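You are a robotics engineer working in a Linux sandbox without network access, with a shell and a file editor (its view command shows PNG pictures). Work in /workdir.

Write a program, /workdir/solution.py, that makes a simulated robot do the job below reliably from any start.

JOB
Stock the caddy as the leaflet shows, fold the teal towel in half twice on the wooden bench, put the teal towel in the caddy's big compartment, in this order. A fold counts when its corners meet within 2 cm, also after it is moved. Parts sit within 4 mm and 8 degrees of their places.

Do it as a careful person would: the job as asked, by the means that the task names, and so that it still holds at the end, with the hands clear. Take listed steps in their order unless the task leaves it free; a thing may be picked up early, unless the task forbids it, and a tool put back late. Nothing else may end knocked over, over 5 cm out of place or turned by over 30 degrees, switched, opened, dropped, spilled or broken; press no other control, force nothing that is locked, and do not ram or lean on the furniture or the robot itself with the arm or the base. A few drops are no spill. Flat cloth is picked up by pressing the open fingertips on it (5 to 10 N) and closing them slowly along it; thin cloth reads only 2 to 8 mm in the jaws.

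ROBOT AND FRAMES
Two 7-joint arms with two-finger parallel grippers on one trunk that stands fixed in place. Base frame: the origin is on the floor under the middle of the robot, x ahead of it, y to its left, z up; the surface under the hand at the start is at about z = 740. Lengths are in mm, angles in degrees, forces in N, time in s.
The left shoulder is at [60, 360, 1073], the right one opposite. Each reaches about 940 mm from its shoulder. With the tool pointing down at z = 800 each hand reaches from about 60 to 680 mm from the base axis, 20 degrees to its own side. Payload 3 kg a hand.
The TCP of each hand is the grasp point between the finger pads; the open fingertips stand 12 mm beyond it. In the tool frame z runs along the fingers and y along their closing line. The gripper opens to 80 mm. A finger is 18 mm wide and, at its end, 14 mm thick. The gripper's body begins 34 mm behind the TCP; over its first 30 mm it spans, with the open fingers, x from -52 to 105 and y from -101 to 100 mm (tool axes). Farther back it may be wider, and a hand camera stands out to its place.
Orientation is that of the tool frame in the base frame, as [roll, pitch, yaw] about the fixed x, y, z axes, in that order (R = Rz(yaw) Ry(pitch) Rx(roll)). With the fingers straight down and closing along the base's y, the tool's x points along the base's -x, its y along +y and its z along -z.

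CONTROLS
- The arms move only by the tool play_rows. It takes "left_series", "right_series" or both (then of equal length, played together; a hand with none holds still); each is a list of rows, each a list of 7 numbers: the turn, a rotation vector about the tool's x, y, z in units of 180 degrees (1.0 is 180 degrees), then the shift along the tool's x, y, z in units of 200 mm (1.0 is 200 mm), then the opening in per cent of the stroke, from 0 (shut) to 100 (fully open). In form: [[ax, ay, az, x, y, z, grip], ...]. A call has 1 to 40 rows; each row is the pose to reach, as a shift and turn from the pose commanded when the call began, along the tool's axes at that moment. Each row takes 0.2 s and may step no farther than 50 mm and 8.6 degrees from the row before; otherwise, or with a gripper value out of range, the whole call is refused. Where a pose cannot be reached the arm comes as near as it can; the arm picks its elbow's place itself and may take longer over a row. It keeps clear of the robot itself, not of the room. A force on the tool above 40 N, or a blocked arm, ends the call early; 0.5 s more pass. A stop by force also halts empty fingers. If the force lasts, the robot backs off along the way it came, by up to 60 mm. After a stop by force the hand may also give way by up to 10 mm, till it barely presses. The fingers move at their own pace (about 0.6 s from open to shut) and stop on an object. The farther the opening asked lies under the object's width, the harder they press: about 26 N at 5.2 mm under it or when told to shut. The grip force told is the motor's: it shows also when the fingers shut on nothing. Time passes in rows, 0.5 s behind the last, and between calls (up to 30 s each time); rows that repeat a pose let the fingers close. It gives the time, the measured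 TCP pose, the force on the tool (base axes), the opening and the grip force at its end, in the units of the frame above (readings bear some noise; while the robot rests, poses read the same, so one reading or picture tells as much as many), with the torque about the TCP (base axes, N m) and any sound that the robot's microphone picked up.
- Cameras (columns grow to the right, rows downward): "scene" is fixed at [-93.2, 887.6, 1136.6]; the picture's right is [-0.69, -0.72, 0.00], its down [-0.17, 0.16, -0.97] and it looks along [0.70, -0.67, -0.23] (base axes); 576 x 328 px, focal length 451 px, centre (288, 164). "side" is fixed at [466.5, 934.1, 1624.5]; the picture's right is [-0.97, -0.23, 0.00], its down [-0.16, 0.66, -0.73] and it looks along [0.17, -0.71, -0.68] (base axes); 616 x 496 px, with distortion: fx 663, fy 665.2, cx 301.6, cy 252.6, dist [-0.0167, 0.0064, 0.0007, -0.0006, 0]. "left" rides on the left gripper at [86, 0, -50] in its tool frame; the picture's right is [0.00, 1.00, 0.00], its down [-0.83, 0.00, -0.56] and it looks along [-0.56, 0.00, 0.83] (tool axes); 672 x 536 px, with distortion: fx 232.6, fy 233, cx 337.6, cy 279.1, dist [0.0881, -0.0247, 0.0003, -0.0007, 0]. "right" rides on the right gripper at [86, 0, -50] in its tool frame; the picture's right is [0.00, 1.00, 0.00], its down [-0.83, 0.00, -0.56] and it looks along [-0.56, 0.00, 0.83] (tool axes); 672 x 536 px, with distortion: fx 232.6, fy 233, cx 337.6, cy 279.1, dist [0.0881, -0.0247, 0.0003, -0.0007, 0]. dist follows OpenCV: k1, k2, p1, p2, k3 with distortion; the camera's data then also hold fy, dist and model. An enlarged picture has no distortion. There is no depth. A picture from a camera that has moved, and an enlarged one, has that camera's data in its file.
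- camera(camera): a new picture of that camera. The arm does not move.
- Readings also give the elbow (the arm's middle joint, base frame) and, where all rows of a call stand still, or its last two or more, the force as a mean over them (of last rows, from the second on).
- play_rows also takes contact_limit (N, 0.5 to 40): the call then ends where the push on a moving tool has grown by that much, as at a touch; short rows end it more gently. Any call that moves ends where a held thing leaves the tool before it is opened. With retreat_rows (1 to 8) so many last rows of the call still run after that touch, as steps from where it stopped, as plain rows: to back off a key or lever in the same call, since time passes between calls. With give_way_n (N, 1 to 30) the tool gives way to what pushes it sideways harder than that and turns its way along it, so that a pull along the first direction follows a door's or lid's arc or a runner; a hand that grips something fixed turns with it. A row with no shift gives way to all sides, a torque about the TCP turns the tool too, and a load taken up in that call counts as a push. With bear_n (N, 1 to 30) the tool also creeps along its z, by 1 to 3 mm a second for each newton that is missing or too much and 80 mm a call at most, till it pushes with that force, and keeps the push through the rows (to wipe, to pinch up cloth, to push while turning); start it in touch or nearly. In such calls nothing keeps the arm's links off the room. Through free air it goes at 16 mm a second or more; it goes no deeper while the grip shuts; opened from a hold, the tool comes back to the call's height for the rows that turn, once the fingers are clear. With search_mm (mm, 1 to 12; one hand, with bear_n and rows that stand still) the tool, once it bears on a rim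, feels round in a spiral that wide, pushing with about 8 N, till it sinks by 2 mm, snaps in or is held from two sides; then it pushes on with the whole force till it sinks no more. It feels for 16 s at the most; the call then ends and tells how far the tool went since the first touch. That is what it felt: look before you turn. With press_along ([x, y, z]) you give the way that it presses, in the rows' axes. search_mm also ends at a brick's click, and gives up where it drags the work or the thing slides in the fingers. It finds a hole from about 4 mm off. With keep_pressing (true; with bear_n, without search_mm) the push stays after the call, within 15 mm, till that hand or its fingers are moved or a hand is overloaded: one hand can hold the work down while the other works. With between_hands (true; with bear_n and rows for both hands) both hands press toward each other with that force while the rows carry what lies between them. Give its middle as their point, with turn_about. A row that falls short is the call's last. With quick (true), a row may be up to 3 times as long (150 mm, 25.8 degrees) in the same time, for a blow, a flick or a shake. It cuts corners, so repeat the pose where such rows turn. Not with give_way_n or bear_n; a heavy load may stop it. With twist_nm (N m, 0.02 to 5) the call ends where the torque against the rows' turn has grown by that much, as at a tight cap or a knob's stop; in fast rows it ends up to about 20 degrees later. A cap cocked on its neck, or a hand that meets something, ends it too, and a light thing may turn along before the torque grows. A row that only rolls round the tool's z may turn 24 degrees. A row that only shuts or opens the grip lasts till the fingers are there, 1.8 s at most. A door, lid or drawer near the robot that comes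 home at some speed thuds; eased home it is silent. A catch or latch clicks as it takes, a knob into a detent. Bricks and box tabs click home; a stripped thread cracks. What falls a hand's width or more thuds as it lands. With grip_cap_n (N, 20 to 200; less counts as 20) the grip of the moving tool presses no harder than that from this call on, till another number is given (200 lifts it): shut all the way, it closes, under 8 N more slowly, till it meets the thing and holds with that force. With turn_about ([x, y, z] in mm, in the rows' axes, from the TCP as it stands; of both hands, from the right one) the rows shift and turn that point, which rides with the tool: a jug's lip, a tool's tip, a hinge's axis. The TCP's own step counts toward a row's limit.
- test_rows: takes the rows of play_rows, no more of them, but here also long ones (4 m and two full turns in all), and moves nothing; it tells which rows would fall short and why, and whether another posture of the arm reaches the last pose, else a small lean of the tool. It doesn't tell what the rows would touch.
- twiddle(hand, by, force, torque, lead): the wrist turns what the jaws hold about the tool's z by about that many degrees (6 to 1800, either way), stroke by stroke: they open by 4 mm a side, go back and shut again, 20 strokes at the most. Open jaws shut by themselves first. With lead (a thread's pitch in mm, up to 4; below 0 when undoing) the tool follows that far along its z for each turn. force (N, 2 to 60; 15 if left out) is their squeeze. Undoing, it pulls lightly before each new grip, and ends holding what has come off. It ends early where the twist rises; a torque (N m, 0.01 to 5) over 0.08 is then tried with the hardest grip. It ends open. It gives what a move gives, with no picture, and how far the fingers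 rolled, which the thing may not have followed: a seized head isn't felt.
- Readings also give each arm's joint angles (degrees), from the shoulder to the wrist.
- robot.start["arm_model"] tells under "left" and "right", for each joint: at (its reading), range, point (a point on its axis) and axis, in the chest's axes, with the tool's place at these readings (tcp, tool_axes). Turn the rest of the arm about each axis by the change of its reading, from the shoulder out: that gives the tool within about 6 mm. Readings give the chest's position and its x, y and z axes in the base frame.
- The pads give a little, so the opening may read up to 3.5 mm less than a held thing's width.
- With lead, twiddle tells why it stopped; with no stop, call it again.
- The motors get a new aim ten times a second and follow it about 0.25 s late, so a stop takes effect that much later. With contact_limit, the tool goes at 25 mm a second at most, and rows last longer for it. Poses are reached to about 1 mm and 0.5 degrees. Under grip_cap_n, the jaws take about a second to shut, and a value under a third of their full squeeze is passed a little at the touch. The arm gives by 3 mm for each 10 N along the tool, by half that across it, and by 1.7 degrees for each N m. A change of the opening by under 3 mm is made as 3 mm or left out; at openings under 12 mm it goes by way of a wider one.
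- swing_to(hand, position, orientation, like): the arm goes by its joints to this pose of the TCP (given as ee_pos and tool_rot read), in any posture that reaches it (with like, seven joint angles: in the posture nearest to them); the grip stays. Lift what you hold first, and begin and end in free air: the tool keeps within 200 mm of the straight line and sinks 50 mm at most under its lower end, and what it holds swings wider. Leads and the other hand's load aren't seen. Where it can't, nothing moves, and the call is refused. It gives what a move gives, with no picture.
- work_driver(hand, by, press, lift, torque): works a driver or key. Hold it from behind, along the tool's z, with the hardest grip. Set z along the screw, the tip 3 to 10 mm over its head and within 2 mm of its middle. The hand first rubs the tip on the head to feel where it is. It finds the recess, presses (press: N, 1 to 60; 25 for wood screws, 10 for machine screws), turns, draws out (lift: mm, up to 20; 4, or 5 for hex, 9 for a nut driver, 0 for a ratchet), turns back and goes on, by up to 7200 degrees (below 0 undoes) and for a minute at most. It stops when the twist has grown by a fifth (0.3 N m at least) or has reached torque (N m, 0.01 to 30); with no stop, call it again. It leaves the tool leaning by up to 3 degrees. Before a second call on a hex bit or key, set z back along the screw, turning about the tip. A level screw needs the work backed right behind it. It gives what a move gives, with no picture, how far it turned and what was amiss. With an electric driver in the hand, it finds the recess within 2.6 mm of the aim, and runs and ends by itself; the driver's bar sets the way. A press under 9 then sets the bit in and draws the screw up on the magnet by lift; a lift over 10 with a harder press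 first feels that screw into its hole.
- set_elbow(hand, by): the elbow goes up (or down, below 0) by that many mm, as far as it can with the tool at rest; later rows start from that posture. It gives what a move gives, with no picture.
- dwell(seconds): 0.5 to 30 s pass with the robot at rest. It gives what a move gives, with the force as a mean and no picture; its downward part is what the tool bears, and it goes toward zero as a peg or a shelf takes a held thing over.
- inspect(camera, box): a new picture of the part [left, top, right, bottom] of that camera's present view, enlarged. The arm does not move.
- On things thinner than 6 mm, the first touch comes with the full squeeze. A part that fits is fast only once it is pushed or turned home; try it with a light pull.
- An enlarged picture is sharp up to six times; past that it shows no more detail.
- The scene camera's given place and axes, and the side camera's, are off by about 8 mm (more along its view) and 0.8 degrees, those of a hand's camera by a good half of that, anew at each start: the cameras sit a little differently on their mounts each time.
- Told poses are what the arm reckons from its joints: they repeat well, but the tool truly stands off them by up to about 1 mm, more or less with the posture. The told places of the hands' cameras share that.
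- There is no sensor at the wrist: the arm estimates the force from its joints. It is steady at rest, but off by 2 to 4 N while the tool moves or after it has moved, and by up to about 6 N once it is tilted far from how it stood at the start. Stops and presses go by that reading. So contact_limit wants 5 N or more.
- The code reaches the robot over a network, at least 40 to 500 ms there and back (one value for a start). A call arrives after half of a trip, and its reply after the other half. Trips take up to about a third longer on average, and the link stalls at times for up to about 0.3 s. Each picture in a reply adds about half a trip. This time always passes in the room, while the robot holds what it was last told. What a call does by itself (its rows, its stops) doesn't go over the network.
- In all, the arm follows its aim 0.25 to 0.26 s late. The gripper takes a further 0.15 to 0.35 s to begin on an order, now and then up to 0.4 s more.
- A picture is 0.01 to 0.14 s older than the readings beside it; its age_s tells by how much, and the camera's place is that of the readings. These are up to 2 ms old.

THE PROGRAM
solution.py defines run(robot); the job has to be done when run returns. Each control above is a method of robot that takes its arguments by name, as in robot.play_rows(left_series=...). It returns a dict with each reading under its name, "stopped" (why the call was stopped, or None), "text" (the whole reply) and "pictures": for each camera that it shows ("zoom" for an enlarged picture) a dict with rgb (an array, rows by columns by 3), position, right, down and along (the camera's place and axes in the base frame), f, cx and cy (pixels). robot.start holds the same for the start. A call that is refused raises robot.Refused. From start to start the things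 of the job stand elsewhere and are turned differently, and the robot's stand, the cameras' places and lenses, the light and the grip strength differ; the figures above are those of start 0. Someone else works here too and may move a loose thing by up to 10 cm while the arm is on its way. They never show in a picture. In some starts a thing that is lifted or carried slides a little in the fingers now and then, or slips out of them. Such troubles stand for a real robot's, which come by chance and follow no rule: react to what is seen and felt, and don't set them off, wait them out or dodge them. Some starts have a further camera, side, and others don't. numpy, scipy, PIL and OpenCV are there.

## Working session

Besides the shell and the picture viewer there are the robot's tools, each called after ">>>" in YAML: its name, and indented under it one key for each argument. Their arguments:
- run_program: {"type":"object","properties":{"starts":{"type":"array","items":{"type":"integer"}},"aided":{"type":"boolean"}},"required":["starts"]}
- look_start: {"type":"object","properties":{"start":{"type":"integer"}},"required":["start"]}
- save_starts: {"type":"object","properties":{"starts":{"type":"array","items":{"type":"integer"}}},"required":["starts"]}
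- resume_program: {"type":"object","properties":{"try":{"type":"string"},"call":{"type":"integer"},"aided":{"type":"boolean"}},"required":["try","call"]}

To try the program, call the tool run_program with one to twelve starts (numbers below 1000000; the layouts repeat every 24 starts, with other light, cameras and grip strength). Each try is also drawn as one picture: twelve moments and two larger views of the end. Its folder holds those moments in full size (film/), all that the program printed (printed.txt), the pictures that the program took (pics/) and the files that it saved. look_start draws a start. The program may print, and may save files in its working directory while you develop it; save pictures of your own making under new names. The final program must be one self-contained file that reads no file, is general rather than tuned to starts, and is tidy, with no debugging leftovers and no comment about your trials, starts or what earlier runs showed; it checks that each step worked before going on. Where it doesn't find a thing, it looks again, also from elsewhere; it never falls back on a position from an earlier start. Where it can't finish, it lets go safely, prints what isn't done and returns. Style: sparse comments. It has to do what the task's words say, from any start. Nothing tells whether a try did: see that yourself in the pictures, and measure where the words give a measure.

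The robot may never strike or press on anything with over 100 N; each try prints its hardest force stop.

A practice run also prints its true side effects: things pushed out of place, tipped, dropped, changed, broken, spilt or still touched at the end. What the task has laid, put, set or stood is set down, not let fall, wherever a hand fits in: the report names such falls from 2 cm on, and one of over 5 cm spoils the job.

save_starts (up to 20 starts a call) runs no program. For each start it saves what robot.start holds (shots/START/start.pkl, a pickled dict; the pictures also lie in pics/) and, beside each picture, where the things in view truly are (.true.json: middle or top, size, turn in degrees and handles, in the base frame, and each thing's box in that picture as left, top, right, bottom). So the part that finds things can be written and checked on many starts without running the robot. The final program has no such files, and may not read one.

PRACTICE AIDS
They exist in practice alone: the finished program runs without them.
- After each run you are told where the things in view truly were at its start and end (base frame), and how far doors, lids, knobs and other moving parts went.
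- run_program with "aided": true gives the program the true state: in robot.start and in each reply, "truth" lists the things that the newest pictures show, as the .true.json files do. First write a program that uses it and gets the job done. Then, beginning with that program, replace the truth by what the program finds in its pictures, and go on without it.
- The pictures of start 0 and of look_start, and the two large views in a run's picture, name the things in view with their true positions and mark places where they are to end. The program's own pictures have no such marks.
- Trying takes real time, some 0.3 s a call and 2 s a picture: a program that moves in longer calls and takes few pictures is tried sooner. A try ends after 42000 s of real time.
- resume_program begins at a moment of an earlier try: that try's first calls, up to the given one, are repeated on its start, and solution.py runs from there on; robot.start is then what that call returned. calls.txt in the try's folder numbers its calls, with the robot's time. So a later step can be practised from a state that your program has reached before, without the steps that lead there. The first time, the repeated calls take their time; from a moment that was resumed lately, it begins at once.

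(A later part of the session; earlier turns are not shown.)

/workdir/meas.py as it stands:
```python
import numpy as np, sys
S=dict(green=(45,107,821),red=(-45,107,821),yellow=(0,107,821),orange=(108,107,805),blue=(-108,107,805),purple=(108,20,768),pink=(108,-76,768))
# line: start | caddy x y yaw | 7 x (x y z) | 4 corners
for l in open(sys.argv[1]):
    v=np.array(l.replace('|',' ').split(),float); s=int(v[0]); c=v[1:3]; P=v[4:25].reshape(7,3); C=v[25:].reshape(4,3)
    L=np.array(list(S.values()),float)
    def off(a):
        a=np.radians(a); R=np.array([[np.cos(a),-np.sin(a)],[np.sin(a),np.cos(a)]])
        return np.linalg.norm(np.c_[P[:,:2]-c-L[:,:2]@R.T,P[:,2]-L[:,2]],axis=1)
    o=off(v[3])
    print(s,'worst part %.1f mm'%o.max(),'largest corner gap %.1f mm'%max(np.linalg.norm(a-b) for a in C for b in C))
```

>>> run_program:
  starts: [1056,1057,1058,1059,1060,1061,1062,1063,1064,1065,1066,1067]

```text
start 1056: the program ran to its end; ended at 508 s after 309 calls; force stops 0; side effects: none; picture: runs/090_start1056/film.png
truly, at the start (base frame, mm): grey caddy middle [726.0, 94.0, 762.0], turned -110.0 degrees; green brush middle [652.0, 425.0, 758.0], turned -90.0 degrees; red brush middle [652.0, 385.0, 758.0], turned -90.0 degrees; yellow brush middle [652.0, 345.0, 758.0], turned -90.0 degrees; orange bottle middle [858.0, 419.0, 805.0], turned -90.0 degrees; blue bottle middle [858.0, 351.0, 805.0], turned -90.0 degrees; purple jar middle [784.0, 349.0, 768.0], turned -90.0 degrees; pink jar middle [784.0, 421.0, 768.0], turned -90.0 degrees; teal towel middle [691.0, -304.0, 759.0], its own corners [[695.0, -267.0, 742.0], [781.0, -342.0, 741.0], [719.0, -344.0, 783.0], [552.0, -250.0, 741.0]], 34% lying open; wooden bench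 top [930.0, 150.0, 740.0], turned -90.0 degrees; caddy's big compartment top [712.0, 136.0, 744.0], turned -110.0 degrees
truly, at the end (base frame, mm): grey caddy middle [690.0, 95.0, 762.0], turned -110.0 degrees; green brush middle [775.0, 15.0, 821.0], turned -130.0 degrees; red brush middle [806.0, 101.0, 821.0], turned -145.0 degrees; yellow brush middle [791.0, 58.0, 821.0], turned -157.0 degrees; orange bottle middle [754.0, -44.0, 805.0], turned -124.0 degrees; blue bottle middle [828.0, 160.0, 805.0], turned -128.0 degrees; purple jar middle [670.0, -14.0, 768.0], turned -116.0 degrees; pink jar middle [581.0, 20.0, 768.0], turned -146.0 degrees; teal towel middle [670.0, 133.0, 749.0], its own corners [[624.0, 216.0, 745.0], [619.0, 220.0, 748.0], [624.0, 222.0, 748.0], [629.0, 217.0, 746.0]], 27% lying open; wooden bench top [930.0, 150.0, 740.0], turned -90.0 degrees; caddy's big compartment top [676.0, 137.0, 744.0], turned -110.0 degrees; white drying tray middle [730.0, 385.0, 749.0], turned -90.0 degrees; caddy leaflet middle [1059.0, 86.0, 873.0], turned -90.0 degrees
Done: the caddy is stocked, and the towel lies folded in its big compartment.

start 1057: the program ran to its end; ended at 556 s after 308 calls; force stops 0; side effects: none; picture: runs/090_start1057/film.png
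truly, at the start (base frame, mm): grey caddy middle [780.0, 45.0, 762.0], turned -123.0 degrees; green brush middle [702.0, 375.0, 758.0], turned -90.0 degrees; red brush middle [702.0, 335.0, 758.0], turned -90.0 degrees; yellow brush middle [702.0, 295.0, 758.0], turned -90.0 degrees; orange bottle middle [876.0, 518.0, 801.0], turned 46.0 degrees; blue bottle middle [908.0, 301.0, 805.0], turned -90.0 degrees; purple jar middle [834.0, 299.0, 768.0], turned -90.0 degrees; pink jar middle [834.0, 371.0, 768.0], turned -90.0 degrees; teal towel middle [733.0, -300.0, 762.0], its own corners [[749.0, -280.0, 741.0], [816.0, -365.0, 744.0], [764.0, -330.0, 788.0], [599.0, -251.0, 741.0]], 29% lying open; wooden bench top [980.0, 100.0, 740.0], turned -90.0 degrees; caddy's big compartment top [776.0, 89.0, 744.0], turned -123.0 degrees
truly, at the end (base frame, mm): grey caddy middle [762.0, 46.0, 762.0], turned -123.0 degrees; green brush middle [828.0, -49.0, 821.0], turned -119.0 degrees; red brush middle [877.0, 27.0, 821.0], turned -140.0 degrees; yellow brush middle [851.0, -11.0, 821.0], turned -117.0 degrees; orange bottle middle [794.0, -103.0, 805.0], turned 30.0 degrees; blue bottle middle [910.0, 80.0, 805.0], turned -152.0 degrees; purple jar middle [720.0, -56.0, 768.0], turned -101.0 degrees; pink jar middle [639.0, -4.0, 768.0], turned -142.0 degrees; teal towel middle [751.0, 86.0, 748.0], its own corners [[728.0, 183.0, 750.0], [724.0, 180.0, 747.0], [720.0, 177.0, 745.0], [727.0, 180.0, 751.0]], 28% lying open; wooden bench top [980.0, 100.0, 740.0], turned -90.0 degrees; caddy's big compartment top [757.0, 91.0, 744.0], turned -123.0 degrees; white drying tray middle [780.0, 336.0, 749.0], turned -90.0 degrees; caddy leaflet middle [1128.0, 117.0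, 873.0], turned -93.0 degrees
Done: the caddy is stocked, and the towel lies folded in its big compartment.

start 1058: the program ran to its end; ended at 557 s after 323 calls; force stops 0; side effects: none; picture: runs/090_start1058/film.png
truly, at the start (base frame, mm): grey caddy middle [802.0, 132.0, 762.0], turned -92.0 degrees; green brush middle [702.0, 425.0, 758.0], turned -90.0 degrees; red brush middle [702.0, 385.0, 758.0], turned -90.0 degrees; yellow brush middle [702.0, 345.0, 758.0], turned -90.0 degrees; orange bottle middle [901.0, 475.0, 801.0], turned -121.0 degrees; blue bottle middle [908.0, 351.0, 805.0], turned -90.0 degrees; purple jar middle [834.0, 349.0, 768.0], turned -90.0 degrees; pink jar middle [834.0, 421.0, 768.0], turned -90.0 degrees; teal towel middle [701.0, -235.0, 761.0], its own corners [[719.0, -247.0, 741.0], [729.0, -325.0, 741.0], [712.0, -287.0, 778.0], [614.0, -123.0, 741.0]], 31% lying open; wooden bench top [980.0, 150.0, 740.0], turned -90.0 degrees; caddy's big compartment top [776.0, 168.0, 744.0], turned -92.0 degrees; white drying tray middle [780.0, 385.0, 749.0], turned -90.0 degrees
truly, at the end (base frame, mm): grey caddy middle [781.0, 131.0, 762.0], turned -93.0 degrees; green brush middle [885.0, 80.0, 821.0], turned -131.0 degrees; red brush middle [890.0, 170.0, 821.0], turned -121.0 degrees; yellow brush middle [888.0, 126.0, 821.0], turned -142.0 degrees; orange bottle middle [883.0, 17.0, 805.0], turned -79.0 degrees; blue bottle middle [893.0, 234.0, 805.0], turned -134.0 degrees; purple jar middle [795.0, 22.0, 768.0], turned -51.0 degrees; pink jar middle [698.0, 27.0, 768.0], turned -122.0 degrees; teal towel middle [752.0, 157.0, 748.0], its own corners [[685.0, 231.0, 749.0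], [690.0, 236.0, 748.0], [691.0, 235.0, 746.0], [690.0, 227.0, 745.0]], 27% lying open; wooden bench top [980.0, 150.0, 740.0], turned -90.0 degrees; caddy's big compartment top [755.0, 167.0, 744.0], turned -93.0 degrees; white drying tray middle [780.0, 385.0, 749.0], turned -90.0 degrees; caddy leaflet middle [1078.0, 202.0, 873.0], turned -87.0 degrees
Done: the caddy is stocked, and the towel lies folded in its big compartment.

start 1059: the program ran to its end; ended at 461 s after 264 calls; force stops 0; side effects: none; picture: runs/090_start1059/film.png
truly, at the start (base frame, mm): grey caddy middle [744.0, 43.0, 762.0], turned 105.0 degrees; green brush middle [652.0, 375.0, 758.0], turned -90.0 degrees; red brush middle [652.0, 335.0, 758.0], turned -90.0 degrees; yellow brush middle [652.0, 295.0, 758.0], turned -90.0 degrees; orange bottle middle [860.0, 420.0, 801.0], turned -21.0 degrees; blue bottle middle [846.0, 293.0, 805.0], turned 167.0 degrees; purple jar middle [784.0, 299.0, 768.0], turned -90.0 degrees; pink jar middle [784.0, 371.0, 768.0], turned -90.0 degrees; teal towel middle [671.0, -364.0, 758.0], its own corners [[691.0, -338.0, 741.0], [737.0, -435.0, 741.0], [688.0, -403.0, 791.0], [577.0, -264.0, 741.0]], 29% lying open; wooden bench top [930.0, 100.0, 740.0], turned -90.0 degrees; caddy's big compartment top [780.0, 16.0, 744.0], turned 105.0 degrees; white drying tray middle [730.0, 334.0, 749.0], turned -90.0 degrees
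truly, at the end (base frame, mm): grey caddy middle [744.0, 45.0, 762.0], turned 105.0 degrees; green brush middle [629.0, 61.0, 821.0], turned -91.0 degrees; red brush middle [653.0, -26.0, 821.0], turned 164.0 degrees; yellow brush middle [641.0, 18.0, 821.0], turned -120.0 degrees; orange bottle middle [612.0, 121.0, 805.0], turned -47.0 degrees; blue bottle middle [669.0, -86.0, 805.0], turned 120.0 degrees; purple jar middle [697.0, 144.0, 768.0], turned -149.0 degrees; pink jar middle [789.0, 168.0, 768.0], turned -106.0 degrees; teal towel middle [779.0, 31.0, 748.0], its own corners [[868.0, -9.0, 745.0], [866.0, -14.0, 750.0], [864.0, -23.0, 749.0], [861.0, -19.0, 745.0]], 28% lying open; wooden bench top [930.0, 100.0, 740.0], turned -90.0 degrees; caddy's big compartment top [780.0, 18.0, 744.0], turned 105.0 degrees; caddy leaflet middle [1032.0, 83.0, 873.0], turned -88.0 degrees; white drying tray middle [731.0, 337.0, 749.0], turned -91.0 degrees
Done: the caddy is stocked, and the towel lies folded in its big compartment.

start 1060: the program ran to its end; ended at 525 s after 283 calls; force stops 0; side effects: none; picture: runs/090_start1060/film.png
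truly, at the start (base frame, mm): grey caddy middle [724.0, 17.0, 762.0], turned 84.0 degrees; green brush middle [652.0, 375.0, 758.0], turned -90.0 degrees; red brush middle [652.0, 335.0, 758.0], turned -90.0 degrees; yellow brush middle [652.0, 295.0, 758.0], turned -90.0 degrees; orange bottle middle [858.0, 369.0, 805.0], turned -90.0 degrees; blue bottle middle [840.0, 314.0, 805.0], turned 94.0 degrees; purple jar middle [784.0, 299.0, 768.0], turned -90.0 degrees; pink jar middle [784.0, 371.0, 768.0], turned -90.0 degrees; teal towel middle [694.0, -329.0, 760.0], its own corners [[721.0, -332.0, 741.0], [739.0, -429.0, 741.0], [687.0, -382.0, 781.0], [625.0, -211.0, 741.0]], 31% lying open; wooden bench top [930.0, 100.0, 740.0], turned -90.0 degrees; caddy's big compartment top [749.0, -21.0, 744.0], turned 84.0 degrees
truly, at the end (base frame, mm): grey caddy middle [725.0, 17.0, 762.0], turned 84.0 degrees; green brush middle [623.0, 72.0, 821.0], turned -144.0 degrees; red brush middle [614.0, -17.0, 821.0], turned 133.0 degrees; yellow brush middle [618.0, 27.0, 821.0], turned -148.0 degrees; orange bottle middle [629.0, 135.0, 805.0], turned -117.0 degrees; blue bottle middle [608.0, -79.0, 805.0], turned 95.0 degrees; purple jar middle [715.0, 126.0, 768.0], turned -169.0 degrees; pink jar middle [811.0, 117.0, 768.0], turned -135.0 degrees; teal towel middle [752.0, -12.0, 748.0], its own corners [[815.0, -89.0, 750.0], [814.0, -88.0, 747.0], [819.0, -81.0, 745.0], [815.0, -83.0, 751.0]], 27% lying open; wooden bench top [930.0, 100.0, 740.0], turned -90.0 degrees; caddy's big compartment top [749.0, -21.0, 744.0], turned 84.0 degrees; white drying tray middle [730.0, 336.0, 749.0], turned -91.0 degrees; caddy leaflet middle [1053.0, 152.0, 873.0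], turned -98.0 degrees
Done: the caddy is stocked, and the towel lies folded in its big compartment.

start 1061: the program ran to its end; ended at 650 s after 388 calls; force stops 0; side effects: none; picture: runs/090_start1061/film.png
truly, at the start (base frame, mm): grey caddy middle [735.0, -21.0, 762.0], turned -162.0 degrees; green brush middle [652.0, 275.0, 758.0], turned -90.0 degrees; red brush middle [652.0, 235.0, 758.0], turned -90.0 degrees; yellow brush middle [652.0, 195.0, 758.0], turned -90.0 degrees; orange bottle middle [821.0, 391.0, 801.0], turned 63.0 degrees; blue bottle middle [858.0, 201.0, 805.0], turned -90.0 degrees; purple jar middle [784.0, 199.0, 768.0], turned -90.0 degrees; pink jar middle [784.0, 271.0, 768.0], turned -90.0 degrees; teal towel middle [710.0, -462.0, 763.0], its own corners [[725.0, -443.0, 741.0], [760.0, -536.0, 741.0], [735.0, -498.0, 793.0], [600.0, -396.0, 741.0]], 26% lying open; wooden bench top [930.0, 0.0, 740.0], turned -90.0 degrees; caddy's big compartment top [759.0, 17.0, 744.0], turned -162.0 degrees
truly, at the end (base frame, mm): grey caddy middle [716.0, -21.0, 762.0], turned -161.0 degrees; green brush middle [707.0, -136.0, 821.0], turned -159.0 degrees; red brush middle [793.0, -107.0, 821.0], turned -157.0 degrees; yellow brush middle [750.0, -121.0, 821.0], turned -146.0 degrees; orange bottle middle [648.0, -158.0, 805.0], turned -20.0 degrees; blue bottle middle [853.0, -89.0, 805.0], turned -110.0 degrees; purple jar middle [620.0, -74.0, 768.0], turned -56.0 degrees; pink jar middle [590.0, 16.0, 768.0], turned 163.0 degrees; teal towel middle [735.0, 21.0, 751.0], its own corners [[804.0, 93.0, 750.0], [801.0, 94.0, 747.0], [794.0, 91.0, 745.0], [796.0, 93.0, 752.0]], 26% lying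 open; wooden bench top [930.0, 0.0, 740.0], turned -90.0 degrees; caddy's big compartment top [740.0, 17.0, 744.0], turned -161.0 degrees; white drying tray middle [730.0, 235.0, 749.0], turned -90.0 degrees; caddy leaflet middle [1045.0, 12.0, 873.0], turned -88.0 degrees
Done: the caddy is stocked, and the towel lies folded in its big compartment.

start 1062: the program ran to its end; ended at 570 s after 312 calls; force stops 0; side effects: none; picture: runs/090_start1062/film.png
truly, at the start (base frame, mm): grey caddy middle [701.0, 140.0, 762.0], turned -90.0 degrees; green brush middle [652.0, 425.0, 758.0], turned -90.0 degrees; red brush middle [652.0, 385.0, 758.0], turned -90.0 degrees; yellow brush middle [652.0, 345.0, 758.0], turned -90.0 degrees; orange bottle middle [828.0, 550.0, 801.0], turned 118.0 degrees; blue bottle middle [858.0, 351.0, 805.0], turned -90.0 degrees; purple jar middle [784.0, 349.0, 768.0], turned -90.0 degrees; pink jar middle [784.0, 421.0, 768.0], turned -90.0 degrees; teal towel middle [737.0, -293.0, 761.0], its own corners [[758.0, -289.0, 741.0], [810.0, -362.0, 741.0], [766.0, -322.0, 794.0], [628.0, -208.0, 741.0]], 30% lying open; wooden bench top [930.0, 150.0, 740.0], turned -90.0 degrees; caddy's big compartment top [673.0, 176.0, 744.0], turned -90.0 degrees; white drying tray middle [730.0, 385.0, 749.0], turned -90.0 degrees
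truly, at the end (base frame, mm): grey caddy middle [701.0, 140.0, 762.0], turned -90.0 degrees; green brush middle [808.0, 95.0, 821.0], turned -136.0 degrees; red brush middle [808.0, 185.0, 821.0], turned -117.0 degrees; yellow brush middle [809.0, 139.0, 821.0], turned -142.0 degrees; orange bottle middle [808.0, 31.0, 805.0], turned 56.0 degrees; blue bottle middle [808.0, 249.0, 805.0], turned -116.0 degrees; purple jar middle [719.0, 32.0, 768.0], turned -65.0 degrees; pink jar middle [624.0, 32.0, 768.0], turned -125.0 degrees; teal towel middle [670.0, 167.0, 748.0], its own corners [[595.0, 234.0, 749.0], [600.0, 240.0, 748.0], [604.0, 238.0, 745.0], [602.0, 229.0, 745.0]], 27% lying open; wooden bench top [930.0, 150.0, 740.0], turned -90.0 degrees; caddy's big compartment top [673.0, 175.0, 744.0], turned -90.0 degrees; white drying tray middle [730.0, 385.0, 749.0], turned -90.0 degrees; caddy leaflet middle [1066.0, 165.0, 873.0], turned -87.0 degrees
Done: the caddy is stocked, and the towel lies folded in its big compartment.

start 1063: the program ran to its end; ended at 561 s after 326 calls; force stops 0; side effects: none; picture: runs/090_start1063/film.png
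truly, at the start (base frame, mm): grey caddy middle [733.0, 38.0, 762.0], turned 27.0 degrees; green brush middle [652.0, 375.0, 758.0], turned -90.0 degrees; red brush middle [652.0, 335.0, 758.0], turned -90.0 degrees; yellow brush middle [652.0, 295.0, 758.0], turned -90.0 degrees; orange bottle middle [858.0, 369.0, 805.0], turned -90.0 degrees; blue bottle middle [843.0, 291.0, 805.0], turned 85.0 degrees; purple jar middle [784.0, 299.0, 768.0], turned -90.0 degrees; pink jar middle [784.0, 371.0, 768.0], turned -90.0 degrees; teal towel middle [748.0, -288.0, 762.0], its own corners [[769.0, -292.0, 741.0], [812.0, -361.0, 741.0], [767.0, -331.0, 794.0], [670.0, -170.0, 741.0]], 31% lying open; wooden bench top [930.0, 100.0, 740.0], turned -90.0 degrees; caddy's big compartment top [714.0, -3.0, 744.0], turned 27.0 degrees; white drying tray middle [730.0, 335.0, 749.0], turned -90.0 degrees
truly, at the end (base frame, mm): grey caddy middle [713.0, 38.0, 762.0], turned 27.0 degrees; green brush middle [704.0, 154.0, 821.0], turned -153.0 degrees; red brush middle [624.0, 113.0, 821.0], turned -150.0 degrees; yellow brush middle [664.0, 134.0, 821.0], turned -146.0 degrees; orange bottle middle [761.0, 183.0, 805.0], turned -175.0 degrees; blue bottle middle [569.0, 85.0, 805.0], turned 27.0 degrees; purple jar middle [799.0, 104.0, 768.0], turned -123.0 degrees; pink jar middle [844.0, 19.0, 768.0], turned -30.0 degrees; teal towel middle [687.0, -8.0, 749.0], its own corners [[690.0, 93.0, 750.0], [696.0, 91.0, 748.0], [697.0, 88.0, 746.0], [693.0, 85.0, 745.0]], 28% lying open; wooden bench top [930.0, 100.0, 740.0], turned -90.0 degrees; caddy's big compartment top [694.0, -3.0, 744.0], turned 27.0 degrees; white drying tray middle [730.0, 334.0, 749.0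], turned -90.0 degrees; caddy leaflet middle [1044.0, 25.0, 873.0], turned -89.0 degrees
Done: the caddy is stocked, and the towel lies folded in its big compartment.

start 1064: the program ran to its end; ended at 555 s after 264 calls; force stops 0; side effects: none; picture: runs/090_start1064/film.png
truly, at the start (base frame, mm): grey caddy middle [713.0, 70.0, 762.0], turned -76.0 degrees; green brush middle [652.0, 375.0, 758.0], turned -90.0 degrees; red brush middle [652.0, 335.0, 758.0], turned -90.0 degrees; yellow brush middle [652.0, 295.0, 758.0], turned -90.0 degrees; orange bottle middle [824.0, 456.0, 801.0], turned 86.0 degrees; blue bottle middle [858.0, 301.0, 805.0], turned -90.0 degrees; purple jar middle [784.0, 299.0, 768.0], turned -90.0 degrees; pink jar middle [784.0, 371.0, 768.0], turned -90.0 degrees; teal towel middle [660.0, -402.0, 759.0], its own corners [[673.0, -369.0, 741.0], [749.0, -450.0, 741.0], [686.0, -431.0, 788.0], [526.0, -356.0, 741.0]], 29% lying open; wooden bench top [930.0, 100.0, 740.0], turned -90.0 degrees; caddy's big compartment top [677.0, 97.0, 744.0], turned -76.0 degrees
truly, at the end (base frame, mm): grey caddy middle [713.0, 71.0, 762.0], turned -76.0 degrees; green brush middle [827.0, 54.0, 821.0], turned -133.0 degrees; red brush middle [805.0, 141.0, 821.0], turned -89.0 degrees; yellow brush middle [816.0, 98.0, 821.0], turned -126.0 degrees; orange bottle middle [844.0, -8.0, 805.0], turned 179.0 degrees; blue bottle middle [789.0, 203.0, 805.0], turned -97.0 degrees; purple jar middle [760.0, -28.0, 768.0], turned -42.0 degrees; pink jar middle [667.0, -53.0, 768.0], turned -143.0 degrees; teal towel middle [676.0, 110.0, 748.0], its own corners [[762.0, 60.0, 749.0], [761.0, 56.0, 747.0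], [762.0, 60.0, 747.0], [758.0, 66.0, 745.0]], 27% lying open; wooden bench top [930.0, 100.0, 740.0], turned -90.0 degrees; caddy's big compartment top [677.0, 98.0, 744.0], turned -76.0 degrees; white drying tray middle [730.0, 335.0, 749.0], turned -90.0 degrees; caddy leaflet middle [1075.0, 37.0, 873.0], turned -80.0 degrees
Done: the caddy is stocked, and the towel lies folded in its big compartment.

start 1065: the program ran to its end; ended at 777 s after 389 calls; force stops 0; side effects: none; picture: runs/090_start1065/film.png
truly, at the start (base frame, mm): grey caddy middle [795.0, 102.0, 762.0], turned -110.0 degrees; green brush middle [702.0, 425.0, 758.0], turned -90.0 degrees; red brush middle [702.0, 385.0, 758.0], turned -90.0 degrees; yellow brush middle [702.0, 345.0, 758.0], turned -90.0 degrees; orange bottle middle [916.0, 526.0, 801.0], turned 66.0 degrees; blue bottle middle [908.0, 351.0, 805.0], turned -90.0 degrees; purple jar middle [834.0, 349.0, 768.0], turned -90.0 degrees; pink jar middle [834.0, 421.0, 768.0], turned -90.0 degrees; teal towel middle [754.0, -280.0, 761.0], its own corners [[775.0, -280.0, 741.0], [816.0, -344.0, 756.0], [765.0, -334.0, 781.0], [689.0, -170.0, 741.0]], 28% lying open; wooden bench top [980.0, 150.0, 740.0], turned -90.0 degrees; caddy's big compartment top [780.0, 144.0, 744.0], turned -110.0 degrees
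truly, at the end (base frame, mm): grey caddy middle [772.0, 104.0, 762.0], turned -109.0 degrees; green brush middle [859.0, 28.0, 821.0], turned -131.0 degrees; red brush middle [888.0, 113.0, 821.0], turned -126.0 degrees; yellow brush middle [873.0, 70.0, 821.0], turned -103.0 degrees; orange bottle middle [840.0, -33.0, 805.0], turned 56.0 degrees; blue bottle middle [907.0, 173.0, 805.0], turned -119.0 degrees; purple jar middle [757.0, -5.0, 768.0], turned -80.0 degrees; pink jar middle [665.0, 27.0, 768.0], turned -159.0 degrees; teal towel middle [753.0, 138.0, 748.0], its own corners [[705.0, 227.0, 754.0], [709.0, 229.0, 748.0], [712.0, 227.0, 746.0], [710.0, 222.0, 745.0]], 27% lying open; wooden bench top [980.0, 150.0, 740.0], turned -90.0 degrees; caddy's big compartment top [757.0, 146.0, 744.0], turned -109.0 degrees; white drying tray middle [781.0, 384.0, 749.0], turned -90.0 degrees; caddy leaflet middle [1120.0, 107.0, 873.0], turned -79.0 degrees
Done: the caddy is stocked, and the towel lies folded in its big compartment.

start 1066: the program ran to its end; ended at 524 s after 288 calls; force stops 0; side effects: none; picture: runs/090_start1066/film.png
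truly, at the start (base frame, mm): grey caddy middle [720.0, 27.0, 762.0], turned -13.0 degrees; green brush middle [652.0, 325.0, 758.0], turned -90.0 degrees; red brush middle [652.0, 285.0, 758.0], turned -90.0 degrees; yellow brush middle [652.0, 245.0, 758.0], turned -90.0 degrees; orange bottle middle [878.0, 401.0, 801.0], turned -143.0 degrees; blue bottle middle [841.0, 241.0, 805.0], turned -167.0 degrees; purple jar middle [784.0, 249.0, 768.0], turned -90.0 degrees; pink jar middle [784.0, 321.0, 768.0], turned -90.0 degrees; teal towel middle [743.0, -430.0, 759.0], its own corners [[762.0, -428.0, 741.0], [805.0, -503.0, 741.0], [770.0, -460.0, 794.0], [636.0, -333.0, 741.0]], 30% lying open; wooden bench top [930.0, 50.0, 740.0], turned -90.0 degrees; caddy's big compartment top [679.0, 7.0, 744.0], turned -13.0 degrees
truly, at the end (base frame, mm): grey caddy middle [699.0, 28.0, 762.0], turned -13.0 degrees; green brush middle [768.0, 122.0, 821.0], turned -122.0 degrees; red brush middle [681.0, 142.0, 821.0], turned 169.0 degrees; yellow brush middle [724.0, 133.0, 821.0], turned -135.0 degrees; orange bottle middle [829.0, 106.0, 805.0], turned -155.0 degrees; blue bottle middle [618.0, 158.0, 805.0], turned -160.0 degrees; purple jar middle [809.0, 22.0, 768.0], turned 47.0 degrees; pink jar middle [788.0, -72.0, 768.0], turned -19.0 degrees; teal towel middle [648.0, 10.0, 748.0], its own corners [[729.0, 64.0, 745.0], [731.0, 58.0, 750.0], [738.0, 55.0, 748.0], [733.0, 56.0, 746.0]], 28% lying open; wooden bench top [930.0, 50.0, 740.0], turned -90.0 degrees; caddy's big compartment top [659.0, 8.0, 744.0], turned -13.0 degrees; white drying tray middle [730.0, 286.0, 749.0], turned -91.0 degrees; caddy leaflet middle [1029.0, 60.0, 873.0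], turned -92.0 degrees
Done: the caddy is stocked, and the towel lies folded in its big compartment.

start 1067: the program ran to its end; ended at 524 s after 283 calls; force stops 0; side effects: none; picture: runs/090_start1067/film.png
truly, at the start (base frame, mm): grey caddy middle [736.0, -32.0, 762.0], turned 68.0 degrees; green brush middle [652.0, 325.0, 758.0], turned -90.0 degrees; red brush middle [652.0, 285.0, 758.0], turned -90.0 degrees; yellow brush middle [652.0, 245.0, 758.0], turned -90.0 degrees; orange bottle middle [880.0, 420.0, 801.0], turned 165.0 degrees; blue bottle middle [859.0, 260.0, 805.0], turned -90.0 degrees; purple jar middle [784.0, 249.0, 768.0], turned -90.0 degrees; pink jar middle [784.0, 321.0, 768.0], turned -90.0 degrees; teal towel middle [685.0, -424.0, 759.0], its own corners [[706.0, -407.0, 741.0], [684.0, -513.0, 741.0], [671.0, -486.0, 798.0], [614.0, -301.0, 741.0]], 28% lying open; wooden bench top [930.0, 50.0, 740.0], turned -90.0 degrees; caddy's big compartment top [749.0, -75.0, 744.0], turned 68.0 degrees
truly, at the end (base frame, mm): grey caddy middle [736.0, -31.0, 762.0], turned 68.0 degrees; green brush middle [654.0, 50.0, 821.0], turned -162.0 degrees; red brush middle [619.0, -32.0, 821.0], turned -161.0 degrees; yellow brush middle [636.0, 9.0, 821.0], turned -157.0 degrees; orange bottle middle [678.0, 108.0, 805.0], turned 130.0 degrees; blue bottle middle [596.0, -90.0, 805.0], turned -34.0 degrees; purple jar middle [757.0, 76.0, 768.0], turned -76.0 degrees; pink jar middle [847.0, 39.0, 768.0], turned -38.0 degrees; teal towel middle [745.0, -78.0, 748.0], its own corners [[689.0, 3.0, 749.0], [686.0, 1.0, 746.0], [684.0, -1.0, 745.0], [688.0, -1.0, 751.0]], 27% lying open; wooden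 bench top [930.0, 50.0, 740.0], turned -90.0 degrees; caddy's big compartment top [748.0, -74.0, 744.0], turned 68.0 degrees; white drying tray middle [730.0, 286.0, 749.0], turned -90.0 degrees
Done: the caddy is stocked, and the towel lies folded in its big compartment.
```

```bash
cd /workdir; cmp solution.py final_c.py && echo "solution = final_c"; cat > m090.txt <<'E'
1056|690 95 -110|775 15 821 806 101 821 791 58 821 754 -44 805 828 160 805 670 -14 768 581 20 768|624 216 745 619 220 748 624 222 748 629 217 746
1057|762 46 -123|828 -49 821 877 27 821 851 -11 821 794 -103 805 910 80 805 720 -56 768 639 -4 768|728 183 750 724 180 747 720 177 745 727 180 751
1058|781 131 -93|885 80 821 890 170 821 888 126 821 883 17 805 893 234 805 795 22 768 698 27 768|685 231 749 690 236 748 691 235 746 690 227 745
1059|744 45 105|629 61 821 653 -26 821 641 18 821 612 121 805 669 -86 805 697 144 768 789 168 768|868 -9 745 866 -14 750 864 -23 749 861 -19 745
1060|725 17 84|623 72 821 614 -17 821 618 27 821 629 135 805 608 -79 805 715 126 768 811 117 768|815 -89 750 814 -88 747 819 -81 745 815 -83 751
1061|716 -21 -161|707 -136 821 793 -107 821 750 -121 821 648 -158 805 853 -89 805 620 -74 768 590 16 768|804 93 750 801 94 747 794 91 745 796 93 752
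1062|701 140 -90|808 95 821 808 185 821 809 139 821 808 31 805 808 249 805 719 32 768 624 32 768|595 234 749 600 240 748 604 238 745 602 229 745
1063|713 38 27|704 154 821 624 113 821 664 134 821 761 183 805 569 85 805 799 104 768 844 19 768|690 93 750 696 91 748 697 88 746 693 85 745
1064|713 71 -76|827 54 821 805 141 821 816 98 821 844 -8 805 789 203 805 760 -28 768 667 -53 768|762 60 749 761 56 747 762 60 747 758 66 745
1065|772 104 -109|859 28 821 888 113 821 873 70 821 840 -33 805 907 173 805 757 -5 768 665 27 768|705 227 754 709 229 748 712 227 746 710 222 745
1066|699 28 -13|768 122 821 681 142 821 724 133 821 829 106 805 618 158 805 809 22 768 788 -72 768|729 64 745 731 58 750 738 55 748 733 56 746
1067|736 -31 68|654 50 821 619 -32 821 636 9 821 678 108 805 596 -90 805 757 76 768 847 39 768|689 3 749 686 1 746 684 -1 745 688 -1 751
E
python3 meas.py m090.txt; ls runs/090_start1061 runs/090_start1061/film
```

```text
solution = final_c
1056 worst part 2.0 mm largest corner gap 10.6 mm
1057 worst part 1.8 mm largest corner gap 11.2 mm
1058 worst part 1.5 mm largest corner gap 9.5 mm
1059 worst part 1.1 mm largest corner gap 15.1 mm
1060 worst part 1.5 mm largest corner gap 10.2 mm
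1061 worst part 2.0 mm largest corner gap 11.4 mm
1062 worst part 2.0 mm largest corner gap 11.6 mm
1063 worst part 1.4 mm largest corner gap 9.9 mm
1064 worst part 2.1 mm largest corner gap 10.6 mm
1065 worst part 2.2 mm largest corner gap 11.4 mm
1066 worst part 2.1 mm largest corner gap 13.1 mm
1067 worst part 1.7 mm largest corner gap 7.5 mm
runs/090_start1061:
calls.txt
film
film.png
pics
printed.txt
solution.py

runs/090_start1061/film:
00_0s.png
01_24s.png
02_59s.png
03_83s.png
04_108s.png
05_142s.png
06_205s.png
07_255s.png
08_321s.png
09_410s.png
10_563s.png
11_650s.png
```

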